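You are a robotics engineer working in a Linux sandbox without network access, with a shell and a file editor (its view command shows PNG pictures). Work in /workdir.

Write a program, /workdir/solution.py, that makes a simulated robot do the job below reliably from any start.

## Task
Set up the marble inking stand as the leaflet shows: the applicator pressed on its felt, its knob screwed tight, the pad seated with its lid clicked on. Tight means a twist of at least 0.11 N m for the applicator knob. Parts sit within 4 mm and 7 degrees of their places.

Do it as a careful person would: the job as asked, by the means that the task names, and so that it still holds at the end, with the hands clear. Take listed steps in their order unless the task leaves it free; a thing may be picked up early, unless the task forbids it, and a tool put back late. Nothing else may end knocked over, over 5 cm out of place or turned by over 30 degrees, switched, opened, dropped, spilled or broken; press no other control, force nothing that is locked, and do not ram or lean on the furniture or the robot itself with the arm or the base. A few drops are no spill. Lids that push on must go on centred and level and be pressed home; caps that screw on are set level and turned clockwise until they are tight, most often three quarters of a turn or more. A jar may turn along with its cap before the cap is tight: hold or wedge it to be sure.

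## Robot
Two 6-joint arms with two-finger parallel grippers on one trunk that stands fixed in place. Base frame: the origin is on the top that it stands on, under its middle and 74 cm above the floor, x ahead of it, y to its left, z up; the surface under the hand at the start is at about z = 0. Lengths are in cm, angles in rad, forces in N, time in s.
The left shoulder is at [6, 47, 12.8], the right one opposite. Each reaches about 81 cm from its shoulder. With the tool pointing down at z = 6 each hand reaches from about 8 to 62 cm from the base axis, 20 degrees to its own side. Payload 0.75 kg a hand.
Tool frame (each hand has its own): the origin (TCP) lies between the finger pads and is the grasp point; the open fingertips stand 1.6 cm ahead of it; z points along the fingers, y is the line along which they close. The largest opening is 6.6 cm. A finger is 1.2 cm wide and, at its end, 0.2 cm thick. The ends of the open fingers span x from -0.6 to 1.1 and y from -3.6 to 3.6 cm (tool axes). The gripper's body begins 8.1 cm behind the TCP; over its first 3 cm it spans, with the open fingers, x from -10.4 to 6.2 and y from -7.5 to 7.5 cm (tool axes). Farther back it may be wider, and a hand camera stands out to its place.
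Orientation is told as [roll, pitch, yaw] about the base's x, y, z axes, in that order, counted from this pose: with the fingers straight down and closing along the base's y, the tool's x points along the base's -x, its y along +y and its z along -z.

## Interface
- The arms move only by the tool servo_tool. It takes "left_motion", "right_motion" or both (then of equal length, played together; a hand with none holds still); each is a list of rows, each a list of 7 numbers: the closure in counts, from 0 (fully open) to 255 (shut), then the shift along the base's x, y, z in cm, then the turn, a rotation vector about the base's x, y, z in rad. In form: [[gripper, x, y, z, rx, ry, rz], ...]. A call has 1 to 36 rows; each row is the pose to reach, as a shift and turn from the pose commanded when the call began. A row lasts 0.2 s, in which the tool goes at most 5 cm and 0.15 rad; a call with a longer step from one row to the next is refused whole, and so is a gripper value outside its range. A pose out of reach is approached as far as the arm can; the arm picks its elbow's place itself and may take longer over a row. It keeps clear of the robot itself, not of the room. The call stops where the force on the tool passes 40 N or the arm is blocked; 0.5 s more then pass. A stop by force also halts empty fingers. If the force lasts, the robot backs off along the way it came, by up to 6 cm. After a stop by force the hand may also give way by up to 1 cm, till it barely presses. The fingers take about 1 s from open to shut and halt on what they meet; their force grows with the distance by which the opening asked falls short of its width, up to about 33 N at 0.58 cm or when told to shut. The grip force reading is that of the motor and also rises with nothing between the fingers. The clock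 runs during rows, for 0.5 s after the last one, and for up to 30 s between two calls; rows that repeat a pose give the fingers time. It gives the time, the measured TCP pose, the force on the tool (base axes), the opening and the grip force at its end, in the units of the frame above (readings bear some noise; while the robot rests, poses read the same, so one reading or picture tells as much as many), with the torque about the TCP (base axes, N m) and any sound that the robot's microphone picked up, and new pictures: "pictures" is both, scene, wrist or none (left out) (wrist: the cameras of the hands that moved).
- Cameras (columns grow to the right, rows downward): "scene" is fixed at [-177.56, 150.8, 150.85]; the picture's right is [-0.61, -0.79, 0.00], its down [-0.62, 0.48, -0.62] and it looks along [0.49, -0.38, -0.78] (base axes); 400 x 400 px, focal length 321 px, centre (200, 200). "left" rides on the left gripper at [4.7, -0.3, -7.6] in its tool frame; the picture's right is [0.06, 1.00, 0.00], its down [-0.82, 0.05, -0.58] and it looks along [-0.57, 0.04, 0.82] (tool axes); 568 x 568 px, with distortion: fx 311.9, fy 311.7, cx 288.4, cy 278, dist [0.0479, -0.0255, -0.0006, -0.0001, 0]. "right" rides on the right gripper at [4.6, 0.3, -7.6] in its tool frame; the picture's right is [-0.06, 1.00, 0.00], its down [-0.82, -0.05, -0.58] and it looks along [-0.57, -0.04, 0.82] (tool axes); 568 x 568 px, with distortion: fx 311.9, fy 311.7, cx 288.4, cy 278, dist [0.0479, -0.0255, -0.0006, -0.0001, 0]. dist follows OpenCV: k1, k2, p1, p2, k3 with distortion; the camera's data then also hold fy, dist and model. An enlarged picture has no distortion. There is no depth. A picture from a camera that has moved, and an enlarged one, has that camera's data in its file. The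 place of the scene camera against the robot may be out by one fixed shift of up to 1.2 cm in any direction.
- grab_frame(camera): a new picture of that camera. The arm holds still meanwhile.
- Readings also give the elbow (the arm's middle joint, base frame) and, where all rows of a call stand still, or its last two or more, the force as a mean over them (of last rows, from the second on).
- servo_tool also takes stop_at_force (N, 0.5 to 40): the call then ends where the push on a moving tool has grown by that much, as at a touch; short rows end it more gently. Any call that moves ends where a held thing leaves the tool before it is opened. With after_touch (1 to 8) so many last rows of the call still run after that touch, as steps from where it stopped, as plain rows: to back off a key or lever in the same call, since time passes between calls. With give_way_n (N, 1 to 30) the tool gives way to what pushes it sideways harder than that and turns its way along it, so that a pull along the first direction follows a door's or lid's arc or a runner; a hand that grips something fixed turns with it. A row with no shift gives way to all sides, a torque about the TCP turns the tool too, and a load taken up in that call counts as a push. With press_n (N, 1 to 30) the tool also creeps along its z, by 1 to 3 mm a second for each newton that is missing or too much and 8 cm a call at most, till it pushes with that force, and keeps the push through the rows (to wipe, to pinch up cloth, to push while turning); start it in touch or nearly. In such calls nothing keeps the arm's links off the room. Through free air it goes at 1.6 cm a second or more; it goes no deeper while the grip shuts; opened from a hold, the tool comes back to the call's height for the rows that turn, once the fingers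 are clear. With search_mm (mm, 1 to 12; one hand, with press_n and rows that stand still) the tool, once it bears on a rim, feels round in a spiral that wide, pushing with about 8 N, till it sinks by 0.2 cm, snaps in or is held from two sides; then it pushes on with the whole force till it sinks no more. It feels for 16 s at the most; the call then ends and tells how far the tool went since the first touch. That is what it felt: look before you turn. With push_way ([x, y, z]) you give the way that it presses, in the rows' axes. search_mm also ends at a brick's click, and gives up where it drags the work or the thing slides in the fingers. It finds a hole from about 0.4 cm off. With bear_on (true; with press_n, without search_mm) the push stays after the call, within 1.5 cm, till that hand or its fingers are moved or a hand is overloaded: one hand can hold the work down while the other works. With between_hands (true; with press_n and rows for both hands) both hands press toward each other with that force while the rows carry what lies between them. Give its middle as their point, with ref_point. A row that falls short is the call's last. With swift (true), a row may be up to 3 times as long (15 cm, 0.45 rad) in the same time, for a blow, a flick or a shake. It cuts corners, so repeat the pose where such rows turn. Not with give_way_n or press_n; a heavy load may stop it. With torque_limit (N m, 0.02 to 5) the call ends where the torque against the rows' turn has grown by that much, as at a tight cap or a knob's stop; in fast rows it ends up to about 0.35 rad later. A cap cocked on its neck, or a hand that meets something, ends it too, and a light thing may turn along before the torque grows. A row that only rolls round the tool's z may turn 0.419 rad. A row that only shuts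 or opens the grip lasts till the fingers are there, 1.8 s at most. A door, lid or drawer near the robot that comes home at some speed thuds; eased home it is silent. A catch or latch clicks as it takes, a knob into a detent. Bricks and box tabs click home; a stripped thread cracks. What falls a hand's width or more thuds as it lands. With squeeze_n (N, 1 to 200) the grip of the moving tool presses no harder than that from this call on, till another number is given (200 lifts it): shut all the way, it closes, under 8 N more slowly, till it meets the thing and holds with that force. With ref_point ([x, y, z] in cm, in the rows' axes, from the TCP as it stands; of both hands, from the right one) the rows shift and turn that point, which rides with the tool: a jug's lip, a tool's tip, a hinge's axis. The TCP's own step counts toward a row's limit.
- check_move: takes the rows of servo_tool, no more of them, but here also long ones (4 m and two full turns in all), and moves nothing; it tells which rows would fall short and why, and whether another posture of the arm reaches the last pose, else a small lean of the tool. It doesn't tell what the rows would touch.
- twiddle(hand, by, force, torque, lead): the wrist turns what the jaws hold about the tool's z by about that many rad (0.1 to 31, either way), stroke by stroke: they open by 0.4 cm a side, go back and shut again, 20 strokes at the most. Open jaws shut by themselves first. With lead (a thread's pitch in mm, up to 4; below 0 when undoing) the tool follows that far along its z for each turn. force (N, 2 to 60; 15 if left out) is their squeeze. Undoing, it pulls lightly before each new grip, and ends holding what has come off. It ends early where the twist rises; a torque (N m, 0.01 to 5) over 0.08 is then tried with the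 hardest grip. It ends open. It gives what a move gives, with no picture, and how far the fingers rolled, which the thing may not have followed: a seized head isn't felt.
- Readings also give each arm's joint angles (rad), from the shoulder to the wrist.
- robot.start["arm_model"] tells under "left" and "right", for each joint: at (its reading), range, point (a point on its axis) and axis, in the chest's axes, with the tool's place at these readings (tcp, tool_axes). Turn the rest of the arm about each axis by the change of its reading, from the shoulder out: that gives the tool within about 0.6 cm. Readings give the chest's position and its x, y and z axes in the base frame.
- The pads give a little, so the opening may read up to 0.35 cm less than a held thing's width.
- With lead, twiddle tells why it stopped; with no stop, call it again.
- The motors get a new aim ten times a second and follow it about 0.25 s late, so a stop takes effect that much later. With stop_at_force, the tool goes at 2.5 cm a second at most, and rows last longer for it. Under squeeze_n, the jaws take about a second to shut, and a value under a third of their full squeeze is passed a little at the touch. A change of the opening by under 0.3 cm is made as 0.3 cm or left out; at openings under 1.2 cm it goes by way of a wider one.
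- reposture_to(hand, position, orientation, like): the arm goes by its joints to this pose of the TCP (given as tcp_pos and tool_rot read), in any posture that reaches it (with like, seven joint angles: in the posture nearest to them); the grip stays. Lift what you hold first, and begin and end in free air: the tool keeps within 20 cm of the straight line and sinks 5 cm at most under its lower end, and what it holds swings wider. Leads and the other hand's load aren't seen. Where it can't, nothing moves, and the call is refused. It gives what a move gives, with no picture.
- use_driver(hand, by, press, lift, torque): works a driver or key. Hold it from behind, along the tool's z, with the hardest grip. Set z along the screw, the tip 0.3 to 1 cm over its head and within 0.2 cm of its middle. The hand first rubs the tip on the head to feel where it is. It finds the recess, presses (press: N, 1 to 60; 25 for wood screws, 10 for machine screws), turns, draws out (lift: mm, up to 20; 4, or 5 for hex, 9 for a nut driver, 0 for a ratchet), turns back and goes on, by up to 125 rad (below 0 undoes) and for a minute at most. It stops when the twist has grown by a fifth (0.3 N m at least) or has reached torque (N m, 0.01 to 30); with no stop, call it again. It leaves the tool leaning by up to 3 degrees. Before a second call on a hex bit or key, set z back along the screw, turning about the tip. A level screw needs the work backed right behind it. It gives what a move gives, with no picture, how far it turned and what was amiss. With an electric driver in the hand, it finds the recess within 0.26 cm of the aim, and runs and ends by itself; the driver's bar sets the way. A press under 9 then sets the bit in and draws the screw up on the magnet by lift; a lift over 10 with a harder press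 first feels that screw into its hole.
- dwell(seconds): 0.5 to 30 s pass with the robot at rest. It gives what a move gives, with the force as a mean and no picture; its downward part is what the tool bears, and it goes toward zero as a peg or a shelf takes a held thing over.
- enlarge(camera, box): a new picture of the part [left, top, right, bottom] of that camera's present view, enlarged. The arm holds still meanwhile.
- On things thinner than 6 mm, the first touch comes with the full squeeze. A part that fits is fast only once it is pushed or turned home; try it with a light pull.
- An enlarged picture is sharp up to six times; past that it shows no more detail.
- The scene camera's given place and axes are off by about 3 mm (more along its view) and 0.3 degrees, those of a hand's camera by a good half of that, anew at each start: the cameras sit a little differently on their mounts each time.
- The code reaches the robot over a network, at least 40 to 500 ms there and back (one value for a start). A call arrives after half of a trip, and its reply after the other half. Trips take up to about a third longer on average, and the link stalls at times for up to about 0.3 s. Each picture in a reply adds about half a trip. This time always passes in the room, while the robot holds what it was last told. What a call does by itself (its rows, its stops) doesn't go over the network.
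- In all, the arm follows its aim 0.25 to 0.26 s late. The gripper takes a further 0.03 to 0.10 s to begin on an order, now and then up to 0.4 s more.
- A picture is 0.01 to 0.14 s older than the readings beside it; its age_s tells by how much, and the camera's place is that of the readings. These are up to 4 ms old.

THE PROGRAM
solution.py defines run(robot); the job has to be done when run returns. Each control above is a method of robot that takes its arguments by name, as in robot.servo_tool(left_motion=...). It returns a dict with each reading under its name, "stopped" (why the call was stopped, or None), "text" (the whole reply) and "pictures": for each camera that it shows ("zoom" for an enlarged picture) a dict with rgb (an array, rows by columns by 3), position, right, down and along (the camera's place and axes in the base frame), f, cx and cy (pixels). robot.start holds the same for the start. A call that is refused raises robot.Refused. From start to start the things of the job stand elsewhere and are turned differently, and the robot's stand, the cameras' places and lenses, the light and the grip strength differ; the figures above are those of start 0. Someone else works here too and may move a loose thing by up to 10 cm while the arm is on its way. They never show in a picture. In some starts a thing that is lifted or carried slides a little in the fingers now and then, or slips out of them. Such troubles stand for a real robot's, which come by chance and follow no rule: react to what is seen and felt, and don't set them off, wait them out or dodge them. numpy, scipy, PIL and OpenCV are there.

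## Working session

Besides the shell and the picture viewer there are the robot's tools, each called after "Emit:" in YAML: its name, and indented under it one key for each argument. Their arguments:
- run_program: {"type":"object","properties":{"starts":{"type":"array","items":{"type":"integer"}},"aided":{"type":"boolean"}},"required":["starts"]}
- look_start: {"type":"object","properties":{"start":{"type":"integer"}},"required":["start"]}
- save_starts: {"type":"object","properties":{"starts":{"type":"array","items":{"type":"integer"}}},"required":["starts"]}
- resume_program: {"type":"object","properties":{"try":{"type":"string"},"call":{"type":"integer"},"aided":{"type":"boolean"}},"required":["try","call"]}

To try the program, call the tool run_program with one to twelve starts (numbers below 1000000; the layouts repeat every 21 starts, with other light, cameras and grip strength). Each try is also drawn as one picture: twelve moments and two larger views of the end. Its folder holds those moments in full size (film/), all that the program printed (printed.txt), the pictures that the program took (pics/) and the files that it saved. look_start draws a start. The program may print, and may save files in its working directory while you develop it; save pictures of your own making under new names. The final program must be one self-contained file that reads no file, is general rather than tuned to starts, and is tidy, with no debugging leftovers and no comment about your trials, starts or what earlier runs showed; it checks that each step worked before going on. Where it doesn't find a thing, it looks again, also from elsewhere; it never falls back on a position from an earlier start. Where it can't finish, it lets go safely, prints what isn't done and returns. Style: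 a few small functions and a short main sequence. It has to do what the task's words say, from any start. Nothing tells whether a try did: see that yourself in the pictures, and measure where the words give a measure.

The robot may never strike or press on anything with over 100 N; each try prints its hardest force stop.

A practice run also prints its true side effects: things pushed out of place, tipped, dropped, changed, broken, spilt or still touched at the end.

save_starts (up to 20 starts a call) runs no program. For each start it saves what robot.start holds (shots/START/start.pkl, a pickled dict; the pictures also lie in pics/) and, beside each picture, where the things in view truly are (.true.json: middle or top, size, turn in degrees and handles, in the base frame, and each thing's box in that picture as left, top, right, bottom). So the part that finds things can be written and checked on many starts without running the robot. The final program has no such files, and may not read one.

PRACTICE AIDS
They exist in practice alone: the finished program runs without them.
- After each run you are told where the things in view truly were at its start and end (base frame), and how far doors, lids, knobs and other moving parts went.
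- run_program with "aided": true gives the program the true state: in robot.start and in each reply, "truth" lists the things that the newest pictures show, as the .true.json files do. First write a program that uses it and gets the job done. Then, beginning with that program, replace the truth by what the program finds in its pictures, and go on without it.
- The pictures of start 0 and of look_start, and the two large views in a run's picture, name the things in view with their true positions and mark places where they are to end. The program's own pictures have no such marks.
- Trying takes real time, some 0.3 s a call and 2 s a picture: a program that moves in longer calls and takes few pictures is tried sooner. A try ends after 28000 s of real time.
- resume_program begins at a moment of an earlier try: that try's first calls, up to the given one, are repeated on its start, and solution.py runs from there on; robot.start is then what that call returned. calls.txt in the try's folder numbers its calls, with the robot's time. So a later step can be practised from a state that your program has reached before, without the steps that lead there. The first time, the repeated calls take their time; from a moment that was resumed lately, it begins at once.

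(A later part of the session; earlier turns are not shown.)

```bash
cd /workdir
grep -v "  take\|hold" runs/021_start2/out.txt | cut -c1-170; cat runs/021_start2/printed.txt | cut -c1-200
```

```text
[6]    ROOM -2.4 wrapped survey
[13] survey {'stand': [20.7, -5.4], 'lid': [20.0, -20.5], 'pad': [6.4, -27.8], 'block': [26.7, 13.5], 'felt': [10.9, 18.7], 'knob': [16.9, 29.6]}
[16] stand left [19.1 -5.7  0.2 -0.  -0.1 -2.5] 1.00/0.91
[18]   locate felt 4 [10.8 19.6  1.5] lean 3 su 1.00/1.00 [([12.0, 20.9, 1.8], 0)]
[32]    ROOM -4.4 insert line_up
[36]    line_up [-5.4  6.5 -5.9  0.8  0.  -0.8] st 0.97/0.57 est [ 5.4 -6.5 18.6] true [ 5.6 -5.9 19.  -1.   1. ] Fz 3.9
[36]    ROOM -4.4 insert line_up
[40]    line_up [  9.9 -66.3  24.9   2.3  -0.1   1.1] st 0.98/0.39 est [-9.9 66.3 34.4] true [-9.9 67.4 33.   1.   4. ] Fz -0.3
[40]    ROOM -4.4 insert line_up
[42]    ROOM -1.9 insert line_up
[44]    line_up [-9.   9.9 25.6 -1.3 -0.2 -0.9] st 0.97/0.58 est [ 9.  -9.9 35.1] true [ 9.3 -9.4 36.   0.   2. ] Fz 2.6
[44]    ROOM -4.4 insert line_up
[48]    line_up [-1.   5.8  7.8 -0.2  0.4 -0.1] st 0.98/0.65 est [ 1.  -5.8 17.3] true [ 1.1 -5.5 18.   0.   1. ] Fz 2.0
[48]    ROOM -4.4 insert line_up
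[52]    line_up [0.3 2.3 2.9 0.  0.2 0.1] st 0.98/0.64 est [-0.3 -2.3 12.4] true [-0.4 -2.2 13.   0.   1. ] Fz 2.5
[52]    ROOM -4.4 insert line_up
[56]    line_up [ 0.   0.3  1.1 -0.   0.1  0.1] st 0.97/0.63 est [-0.  -0.3 10.6] true [-0.2 -0.  11.   0.   0. ] Fz 2.8
[61] INSPECT felt [ 0.9 -0.7 -2.5] [-0.   0.2  0.5] su 1.00/1.00 true [ 0.7 -0.5  0.   0.   0. ]
[64]   locate block 4 [24.2 14.4  0.5] lean 12 su 0.89/1.00 [([25.6, 15.3, 2.1], 14)]
[67]   locate block 4 [24.9 14.3  0.5] lean 12 su 0.84/1.00 [([25.6, 15.3, 2.1], 14)]
[77]   HEARD None STOP stopped in row 5 (left hand): the held thing left the tool; the commanded pose is now the measured one
[77] PRINT block: the left arm was stopped: stopped in row 5 (left hand): the held thing left the tool; the commanded pose is now the measured one
[83] stand left [19.1 -5.7  0.1 -0.  -0.1 -2.5] 1.00/0.92
[86]   locate block 4 [24.7 13.   0.5] lean 13 su 0.84/1.00 [([25.1, 14.2, 1.9], 15)]
[89] PRINT block: the block has moved
[91] stand left [19.1 -5.6  0.1 -0.  -0.1 -2.5] 1.00/0.91
[93]   locate block 4 [0. 0. 0.] lean 0 su 0.00/0.00 [([19.7, 10.4, 1.5], 0)]
[93]   locate block 13 [19.4  8.4  0.5] lean 4 su 0.87/0.80 [([19.7, 10.4, 1.5], 0)]
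[95]   locate block 4 [18.6  9.1  0.2] lean 1 su 0.92/1.00 [([19.7, 10.4, 1.5], 0)]
[113]    line_up [-5.7  4.8 -6.  -0.3 -0.4 -0.7] st 0.97/0.52 est [ 5.7 -4.8 15.5] true [ 5.2 -4.6 16.5 -1.   3. ] Fz 2.2
[117]    line_up [ 0.6  1.8 -2.   0.5  0.4  0.2] st 0.97/0.46 est [-0.6 -1.8  4.5] true [-0.7 -0.9  5.5  0.   2. ] Fz 1.5
[121]    line_up [-0.2 -0.  -0.1  0.   0.3  0.2] st 0.97/0.50 est [0.2 0.  6.4] true [-0.2 -0.   7.5  0.   2. ] Fz 1.8
[123]    insert [-0.3 -0.5 -1.  -0.   0.3  0. ] st 0.97/0.46 est [ 0.3  0.5 -1. ] true [0.4 0.8 0.5 0.  2. ] Fz 7.2
[124]   press [-3.3, 9.9, 22.3] 
[134] INSPECT block [-0.5 -0.3 -0.5] [ 0.3 -1.7  0.1] su 0.90/1.00 true [-0.7 -0.9 -0.5  0.   0. ]
[137]   locate knob 4 [16.7 31.3  1.7] lean 91 su 0.96/1.00 [([17.6, 32.5, 2.2], 90)]
[141]    ROOM 0.3 turn_knob_up take
[153]    ROOM -0.6 turn_knob_up set_down
[155]    set_down [-86.3  -9.5  -0.5  -0.7  -2.2   1.1] st 1.00/0.46 est [96.9 19.  77.3] true [ 80.1   7.6  60.5 -54.   91. ] Fz 1.5
[158]    set_down [-53.6  -0.3  -2.4   0.1  -0.1  -0.1] st 0.99/0.35 est [103.1  11.9  44.6] true [ 85.3   0.9  26.5 -41.   93. ] Fz 1.0
[161]    set_down [-27.2   0.9  -3.8   0.2   1.2  -0.7] st 1.00/0.30 est [104.9  11.6  18.2] true [ 87.5   0.6  -0.5 -32.   94. ] Fz 3.2
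[168]   locate knob 4 [15.6 -7.7  3.1] lean 87 su 0.87/1.00 [([16.3, -6.6, 2.7], 77)]
[189]    set_down [-52.6 -17.4  73.2   3.   -2.5  -0.9] st 0.99/0.26 est [ 58.1 -49.5  50.2] true [ 61.4 -51.   49.5  55.    6. ] Fz 2.3
[192]    set_down [-30.9  -3.8  37.3  -0.1   0.4  -0. ] st 0.98/0.35 est [ 63.8 -24.5  14.3] true [ 63.9 -24.8  14.5  56.    1. ] Fz 2.4
[195]    set_down [ 1.   2.9 16.   0.3 -0.2  0.1] st 0.99/0.31 est [81.6  2.8 -7. ] true [80.2  1.6 -6.5 56.   2. ] Fz 2.6
[202]   locate knob 4 [16.1 -7.5  2.8] lean 1 su 0.95/1.00 [([16.7, -5.7, 3.3], 0)]
[204]   locate knob 4 [15.9 -7.2  2.9] lean 3 su 0.97/1.00 [([16.7, -5.7, 3.3], 0)]
[204]    ROOM -4.4 fit_knob take
[205]    ROOM -4.4 fit_knob take
[224]    line_up [-22.5  -7.6  -6.2  -1.4   1.5   1.6] st 0.69/0.40 est [-17.2 -16.4  20.8] true [-18.7 -11.7  25.5  80.    6. ] Fz 2.2
[228]    line_up [-0.1  3.2  4.  -0.8  0.8 -0.4] st 0.95/0.40 est [-1.5  2.8 16. ] true [-2.8  5.7 14.5 79.   4. ] Fz 2.5
[232]    line_up [ 0.7  0.5 -0.9 -0.6  0.1  0.1] st 1.00/0.28 est [ 0.5  0.7 11.1] true [-1.2  2.4 10.5 79.   3. ] Fz 2.0
[236]    line_up [ 0.7 -0.3 -0.2 -0.7 -0.1 -0. ] st 0.99/0.28 est [ 0.8  0.  11.8] true [-0.4  1.9 11.5 79.   3. ] Fz 1.6
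[238]    insert [ 2.  -0.2  0.5 -1.1 -0.2 -0.2] st 0.99/0.28 est [1.9 0.6 7. ] true [ 1.   2.3  6.5 79.   2. ] Fz 12.4
[239]    stroke 21 Mz 0.03 Fz 4.5 w 2.47 at [ 0.6  1.3 31.5]
[245]    stroke 36 Mz 0.03 Fz 3.2 w 2.63 at [ 1.1 -0.5 36. ]
[251]    stroke 36 Mz 0.05 Fz 9.9 w 2.65 at [ 0.8  0.5 35. ]
[257]    stroke 36 Mz 0.07 Fz 8.8 w 2.68 at [ 0.4  0.8 34.6]
[263]    stroke 36 Mz 0.04 Fz 6.8 w 2.65 at [ 0.7  1.1 35. ]
[269]    stroke 36 Mz -0.0 Fz 10.3 w 2.65 at [ 0.5  0.7 33. ]
[275]    stroke 36 Mz 0.08 Fz 10.9 w 2.68 at [ 0.8 -0.2 31.5]
[281]   HEARD None STOP stopped in row 35 (left hand): the torque grew by the amount asked; the commanded pose is now the measured one
[281]    stroke 36 Mz 0.0 Fz -1.1 w 2.63 at [ 0.5 -0.  31.5]
[285]    twist -0.012 q7 1.83
[290]    twist 0.09 q7 1.87
[295]    twist 0.166 q7 1.92
[300]    twist 0.189 q7 1.98
[305]    twist 0.193 q7 2.04
[310]    twist 0.19 q7 2.1
[315]    twist 0.279 q7 2.15
[319] INSPECT knob [-0.1 -0.4 -0.4] [1.6 0.2 0.5] su 0.82/1.00 true [-0.5 -0.3  0.5 77.   0. ]
[325] stand right [20.5 -4.3 -0.2  0.  -0.  -2.6] 1.00/0.62
[328]   locate pad 4 [  6.3 -26.7   0.6] lean 10 su 0.98/1.00 [([5.2, -27.0, 1.8], 9)]
[347]    line_up [ 0.3 -4.1 -4.4 -0.2  0.3 -0.6] st 0.91/0.33 est [-0.3  4.1 19.6] true [ 0.1  4.6 21.   0.   2. ] Fz 2.3
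[351]    line_up [ 0.3  1.2 -0.2  0.   0.2  0. ] st 0.92/0.25 est [-0.3 -1.2  8.8] true [ 1.6 -0.9 11.   1.   3. ] Fz 3.2
[355]    line_up [-0.2 -0.6 -1.6 -0.1  0.3  0. ] st 0.91/0.24 est [0.2 0.6 7.4] true [ 2.6  0.8 10.   1.   3. ] Fz 2.0
[357]    insert [ 1.3 -0.2 -1.5  0.2 -0.  -0.1] st 0.90/0.25 est [-1.3  0.2 -1.5] true [ 0.7 -0.4  1.   1.   2. ] Fz 5.2
[362] INSPECT pad [ 2.4  0.2 -0.8] [-0.6  1.3  0.2] su 0.78/1.00 true [1.2 0.5 0.  1.  0. ]
[364]   locate lid 4 [ 19.8 -19.6   0.6] lean 2 su 0.88/1.00 [([19.3, -19.3, 1.5], 0)]
[380]    line_up [ 0.3 -0.4 -0.7  0.3 -0.3 -0.4] st 0.94/0.25 est [ 0.3 -0.4 23.3] true [ 0.7 -0.4 24.5  0.   0. ] Fz 2.4
[384]    line_up [-0.6  0.5 -1.7  0.2 -0.1  0.1] st 0.89/0.24 est [-0.6  0.5  7.3] true [0.3 1.  8.5 0.  0. ] Fz 2.9
[386]    insert [-1.6 -0.5  0.6 -0.1  0.1  0.2] st 0.92/0.24 est [-1.6 -0.5  0.6] true [-1.5 -0.3  1.5  0.   0. ] Fz 9.4
[387]   HEARD snap STOP None
[387]   press [-2.0, -3.1, 18.2] snap
[395] INSPECT lid [-0.1  0.8 -0.7] [-0.2  1.4  0.1] su 0.94/1.00 true [0.3 1.  0.5 0.  0. ]
[397] PRINT The inking stand is set up.
[397] real time 10552 cpu 22
[77] block: the left arm was stopped: stopped in row 5 (left hand): the held thing left the tool; the commanded pose is now the measured one
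[89] block: the block has moved
[397] The inking stand is set up.
```

```bash
cd /workdir; grep -v "  take\|hold" runs/021_start0/out.txt | cut -c1-170
```

```text
[12] survey {'stand': [16.9, 0.5], 'lid': [1.1, -16.6], 'pad': [26.0, -36.9], 'block': [26.3, 25.7], 'felt': [15.5, 18.7], 'knob': [19.3, 35.5]}
[14] stand left False 0.42/0.89
[14] PRINT felt: the stand is not to be seen
[24] survey {'stand': [21.1, 1.2], 'lid': [0.8, -16.6], 'pad': [25.6, -36.9], 'block': [26.0, 25.7], 'felt': [15.5, 18.7], 'knob': [19.0, 35.5]}
[26] stand left [20.1  1.4 -0.1  0.   0.   0.2] 0.99/0.95
[28]   locate felt 4 [16.7 19.4  1.4] lean 1 su 1.00/1.00 [([17.0, 18.8, 1.8], 0)]
[44]    line_up [-4.   8.3 -1.1  0.3 -0.3 -0.4] st 0.97/0.58 est [-4.   8.3 23.4] true [-5.2  7.5 24.  -1.   1. ] Fz 2.5
[48]    line_up [-1.3 -0.1  0.6 -0.2 -0.   0.1] st 0.97/0.55 est [-1.3 -0.1 10.1] true [-2.3  0.3 11.   0.   0. ] Fz 8.6
[52]    line_up [-0.9 -0.2  0.7  0.  -0.  -0.2] st 0.97/0.63 est [-0.9 -0.2 10.2] true [-1.7 -1.  11.   0.   0. ] Fz 7.8
[56]    line_up [-0.8  0.5  0.2 -0.   0.  -0.2] st 0.98/0.63 est [-0.8  0.5  9.7] true [-2.3  0.3 10.   0.   0. ] Fz 9.3
[62] INSPECT felt [ 0.3  1.6 -3.6] [-0.1 -0.4 -0.2] su 0.78/1.00 true [-1.1  1.7  0.   0.   0. ]
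[65]   locate block 4 [26.9 26.2  0.9] lean 1 su 0.77/1.00 [([27.2, 25.8, 2.3], 0)]
[82]    line_up [-1.6  2.3 -2.7  0.6  0.5 -0.1] st 0.98/0.52 est [-1.6  2.3 18.8] true [-2.   2.1 19.5  0.   4. ] Fz 2.3
[86]    line_up [ 0.7  0.9 -1.1  0.4  0.3 -0.1] st 0.97/0.54 est [0.7 0.9 5.4] true [-0.4  0.5  6.5  0.   2. ] Fz 1.5
[90]    line_up [-1.4  0.2 -0.  -0.1  0.4  0.1] st 0.97/0.46 est [-1.4  0.2  6.5] true [-1.7 -0.2  7.5  0.   3. ] Fz 1.7
[94]    line_up [-1.1  0.5  0.   0.1  0.1 -0.1] st 0.97/0.46 est [-1.1  0.5  6.5] true [-1.7 -0.2  7.5  0.   2. ] Fz 2.3
[98]    line_up [ 0.1 -0.9 -0.   0.2  0.1  0. ] st 0.97/0.45 est [ 0.1 -0.9  6.5] true [-1.1 -1.4  7.5  0.   2. ] Fz 2.4
[102]    line_up [ 0.5 -0.2  0.4 -0.2 -0.  -0.4] st 0.98/0.53 est [ 0.5 -0.2  6.9] true [-0.8 -0.5  8.5  0.   2. ] Fz 3.2
[104]    insert [ 0.5  0.4 -1.  -0.3 -0.2 -0.3] st 0.97/0.46 est [ 0.5  0.4 -1. ] true [-0.8 -0.5  0.5  0.   2. ] Fz 8.4
[105]   press [-0.3, 6.1, 21.9] 
[114] INSPECT block [-0.3  1.  -0.2] [0.  1.  0.2] su 0.87/1.00 true [-0.4  0.5 -0.5  0.   0. ]
[117]   locate knob 4 [18.9 34.5  2. ] lean 87 su 0.90/1.00 [([19.6, 34.4, 2.2], 90)]
[135]    set_down [-77.6   2.6  59.   -4.8   3.4  -2.3] st 0.99/0.52 est [85.6 77.6 36. ] true [ 86.7  78.4  36.5 -87.    3. ] Fz 2.3
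[136]    ROOM -1.5 turn_knob_up set_down
[138]    set_down [-34.1  -6.3  34.7  -1.4   0.5  -1.3] st 0.98/0.45 est [76.7 34.1 11.7] true [ 76.5  36.4  12.5 -86.    3. ] Fz 2.1
[139]    ROOM -2.7 turn_knob_up set_down
[141]    set_down [-1.2  1.8 47.2 -0.4  0.  -0.5] st 1.00/0.19 est [84.8  1.2 24.2] true [ 84.    3.1  25.5 -85.    4. ] Fz 2.0
[141]    ROOM -2.7 turn_knob_up set_down
[142]    ROOM -1.4 set_down release
[143]    ROOM -2.5 set_down release
[144]    ROOM -2.5 set_down release
[145]    ROOM -1.9 locate look_over
[149]   locate knob 4 [24.5  2.   2.6] lean 6 su 0.92/1.00 [([24.7, 1.2, 3.3], 0)]
[162]    ROOM -1.8 insert line_up
[164]    ROOM -0.6 insert line_up
[166]    line_up [3.1 9.4 4.9 1.9 1.  2.7] st 0.83/0.44 est [ 7.1 -7.  31.9] true [  2.   -4.6  26.5 -14.    5. ] Fz 2.9
[166]    ROOM -1.8 insert line_up
[168]    ROOM -0.7 insert line_up
[170]    line_up [-0.7 -1.6 -1.1  0.8  0.1  0.1] st 0.93/0.31 est [-1.1  1.3 10.9] true [ -2.9   2.4   8.5 -16.    3. ] Fz 8.3
[170]    ROOM -1.6 insert line_up
[172]    ROOM -0.5 insert line_up
[174]    line_up [-0.6 -0.4 -2.6  1.  -0.2  0. ] st 0.97/0.31 est [-0.1  0.7  9.4] true [ -1.4   0.8   7.5 -16.    2. ] Fz 2.9
[174]    ROOM -1.3 insert line_up
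[176]    ROOM -0.2 insert line_up
[178]    line_up [-0.8 -0.9 -2.5  0.6  0.5  0. ] st 0.98/0.31 est [-0.5  1.1  9.5] true [ -1.4   0.8   8.5 -16.    2. ] Fz 1.9
[178]    ROOM -1.2 insert line_up
[180]    ROOM -0.0 insert line_up
[182]    line_up [ 0.6  1.4  0.8  0.5 -0.3  0.2] st 0.98/0.32 est [ 1.  -1.2 12.8] true [  0.8  -2.1  12.5 -16.    3. ] Fz 2.1
[182]    ROOM -1.2 insert line_up
[184]    ROOM -0.0 insert line_up
[186]    line_up [ 0.4 -1.1  0.8 -0.3  0.3 -0. ] st 0.98/0.31 est [-1.2  0.2 12.8] true [ -0.8  -0.5  12.5 -16.    2. ] Fz 1.8
[186]    ROOM -1.1 insert line_up
[188]    ROOM 0.0 insert line_up
[190]    line_up [-0.4 -0.3 -0.1 -0.2 -0.   0.1] st 0.98/0.32 est [-0.1  0.5 11.9] true [ -0.8  -0.5  11.5 -16.    2. ] Fz 2.1
[192]    insert [-0.5 -0.6  0.6 -0.1 -0.   0.1] st 0.97/0.31 est [-0.3  0.7  7.1] true [ -0.4   0.5   6.5 -16.    2. ] Fz 7.0
[193]    stroke 27 Mz 0.06 Fz 7.8 w 2.65 at [ 0.3  0.7 38. ]
[198]    stroke 28 Mz 0.04 Fz 4.1 w 2.65 at [ 1.9 -0.  36.8]
[203]    stroke 28 Mz 0.06 Fz 5.8 w 2.65 at [ 2.2 -0.1 37.1]
[208]    stroke 28 Mz 0.04 Fz 6.2 w 2.65 at [ 1.8  0.  34.9]
[213]    stroke 28 Mz 0.05 Fz 2.6 w 2.62 at [ 1.3  0.3 34. ]
[218]    stroke 28 Mz 0.02 Fz 2.8 w 2.65 at [ 0.5  0.3 33.3]
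[223]    stroke 28 Mz 0.05 Fz 4.5 w 2.65 at [ 0.7  0.4 34.1]
[228]    stroke 28 Mz 0.05 Fz 4.1 w 2.65 at [ 0.3  0.6 32.9]
[233]    stroke 28 Mz 0.01 Fz 5.9 w 2.62 at [ 1.1 -0.1 31.6]
[238]   HEARD None STOP stopped in row 28 (left hand): the torque grew by the amount asked; the commanded pose is now the measured one
[238]    stroke 28 Mz -0.18 Fz 2.7 w 2.6 at [ 0.1 -0.7 31.2]
[242]    twist -0.146 q7 0.74
[247]    twist 0.033 q7 0.79
[252]    twist 0.192 q7 0.83
[257]    twist 0.222 q7 0.88
[261] INSPECT knob [ 0.3 -0.9 -2.1] [-0.5 -1.2  0.4] su 0.47/1.00 true [ -0.4   0.5   0.5 -13.    0. ]
[261] PRINT knob: the knob does not sit in its place
[265] stand right [20.6  0.8 -0.1  0.  -0.   0.3] 1.00/0.65
[267]   locate knob 4 [15.9 -0.7  5.5] lean 2 su 0.81/1.00 [([16.2, -1.4, 5.7], 0)]
[271]   HEARD None STOP stopped in row 2 (right hand): the torque grew by the amount asked; the commanded pose is now the measured one
[271]    stroke 25 Mz -0.19 Fz 1.4 w 2.6 at [ 0.8 -2.4 33.5]
[275]    twist -0.16 q7 -1.18
[280]    twist 0.0 q7 -1.14
[285]    twist 0.194 q7 -1.11
[290]    twist 0.445 q7 -1.06
[294] INSPECT knob [ 0.7 -0.1  0.7] [-1.3 -0.4  0. ] su 0.85/1.00 true [  0.5   0.1   0.5 -18.    0. ]
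[297]   locate pad 4 [ 26.8 -37.9  -0.2] lean 3 su 0.98/1.00 [([26.5, -38.2, 1.2], 0)]
[314]    line_up [ 0.4 -0.8 -2.2 -0.2  0.6 -0.1] st 0.95/0.24 est [ 0.4 -0.8 21.8] true [ 0.7 -1.  23.   0.   3. ] Fz 1.8
[318]    line_up [-0.1 -0.7 -0.9 -0.1  0.6 -0.2] st 0.94/0.24 est [-0.1 -0.7  8.1] true [-0.3 -0.7  9.   0.   3. ] Fz 2.0
[322]    line_up [-0.7 -0.1 -0.3 -0.   0.3  0.1] st 0.95/0.24 est [-0.7 -0.1  8.7] true [-0.9  0.6 10.   0.   2. ] Fz 2.0
[326]    line_up [-0.5  0.1 -0.8 -0.1  0.1 -0. ] st 0.95/0.24 est [-0.5  0.1  8.2] true [-0.9  0.6  9.   0.   2. ] Fz 3.0
[328]    insert [-0.7 -0.3 -0.1 -0.2 -0.  -0.2] st 0.95/0.22 est [-0.7 -0.3 -0.1] true [-1.2 -0.3  1.   0.   2. ] Fz 7.4
[334] INSPECT pad [-0.  -0.3 -0. ] [-0.3  0.8 -0. ] su 1.00/1.00 true [-1.2 -0.3  0.   0.   0. ]
[337]   locate lid 4 [  0.7 -16.7  -0.2] lean 1 su 0.97/1.00 [([1.1, -17.6, 0.7], 0)]
[354]    line_up [ 1.4 -0.1 -2.4 -0.  -0.5  0.1] st 0.95/0.24 est [-1.4  0.1 21.6] true [-1.2 -0.3 22.5  0.   1. ] Fz 2.3
[358]    line_up [ 0.8 -1.1 -0.5 -0.  -0.5  0.2] st 0.95/0.23 est [-0.8  1.1  8.5] true [-0.9  0.6  9.5  0.   1. ] Fz 2.9
[362]    line_up [ 1.   0.1 -0.9  0.  -0.3  0.1] st 0.95/0.22 est [-1.  -0.1  8.1] true [-1.2 -0.3  8.5  0.   1. ] Fz 2.7
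[366]    line_up [ 1.5 -0.1  0.4 -0.2 -0.2  0.1] st 0.94/0.22 est [-1.5  0.1  9.4] true [-1.2 -0.3  9.5  0.   1. ] Fz 2.1
[370]    line_up [-0.2  1.   0.   0.1 -0.3  0. ] st 0.93/0.24 est [ 0.2 -1.   9. ] true [-0.3 -0.7  9.5  0.   1. ] Fz 2.5
[374]    line_up [ 1.  -0.2 -0.1  0.1 -0.3  0.1] st 0.95/0.23 est [-1.   0.2  8.9] true [-1.2 -0.3  9.5  0.   1. ] Fz 1.9
[378]    line_up [ 0.2 -0.4  0.8  0.1 -0.2  0.1] st 0.93/0.24 est [-0.2  0.4  9.8] true [ 0.1  0.3 10.5  0.   1. ] Fz 3.0
[380]    insert [-0.7 -1.2  0.6 -0.  -0.1  0. ] st 0.95/0.25 est [0.7 1.2 0.6] true [0.4 1.2 1.5 0.  0. ] Fz 9.0
[381]   HEARD snap STOP None
[381]   press [-1.1, -3.7, 19.3] snap
[390] INSPECT lid [-0.2 -0.1 -0.7] [ 0.5 -0.3  0.3] su 0.89/1.00 true [0.1 0.3 0.5 0.  0. ]
[393] PRINT The inking stand is set up.
[393] real time 2057 cpu 17
```

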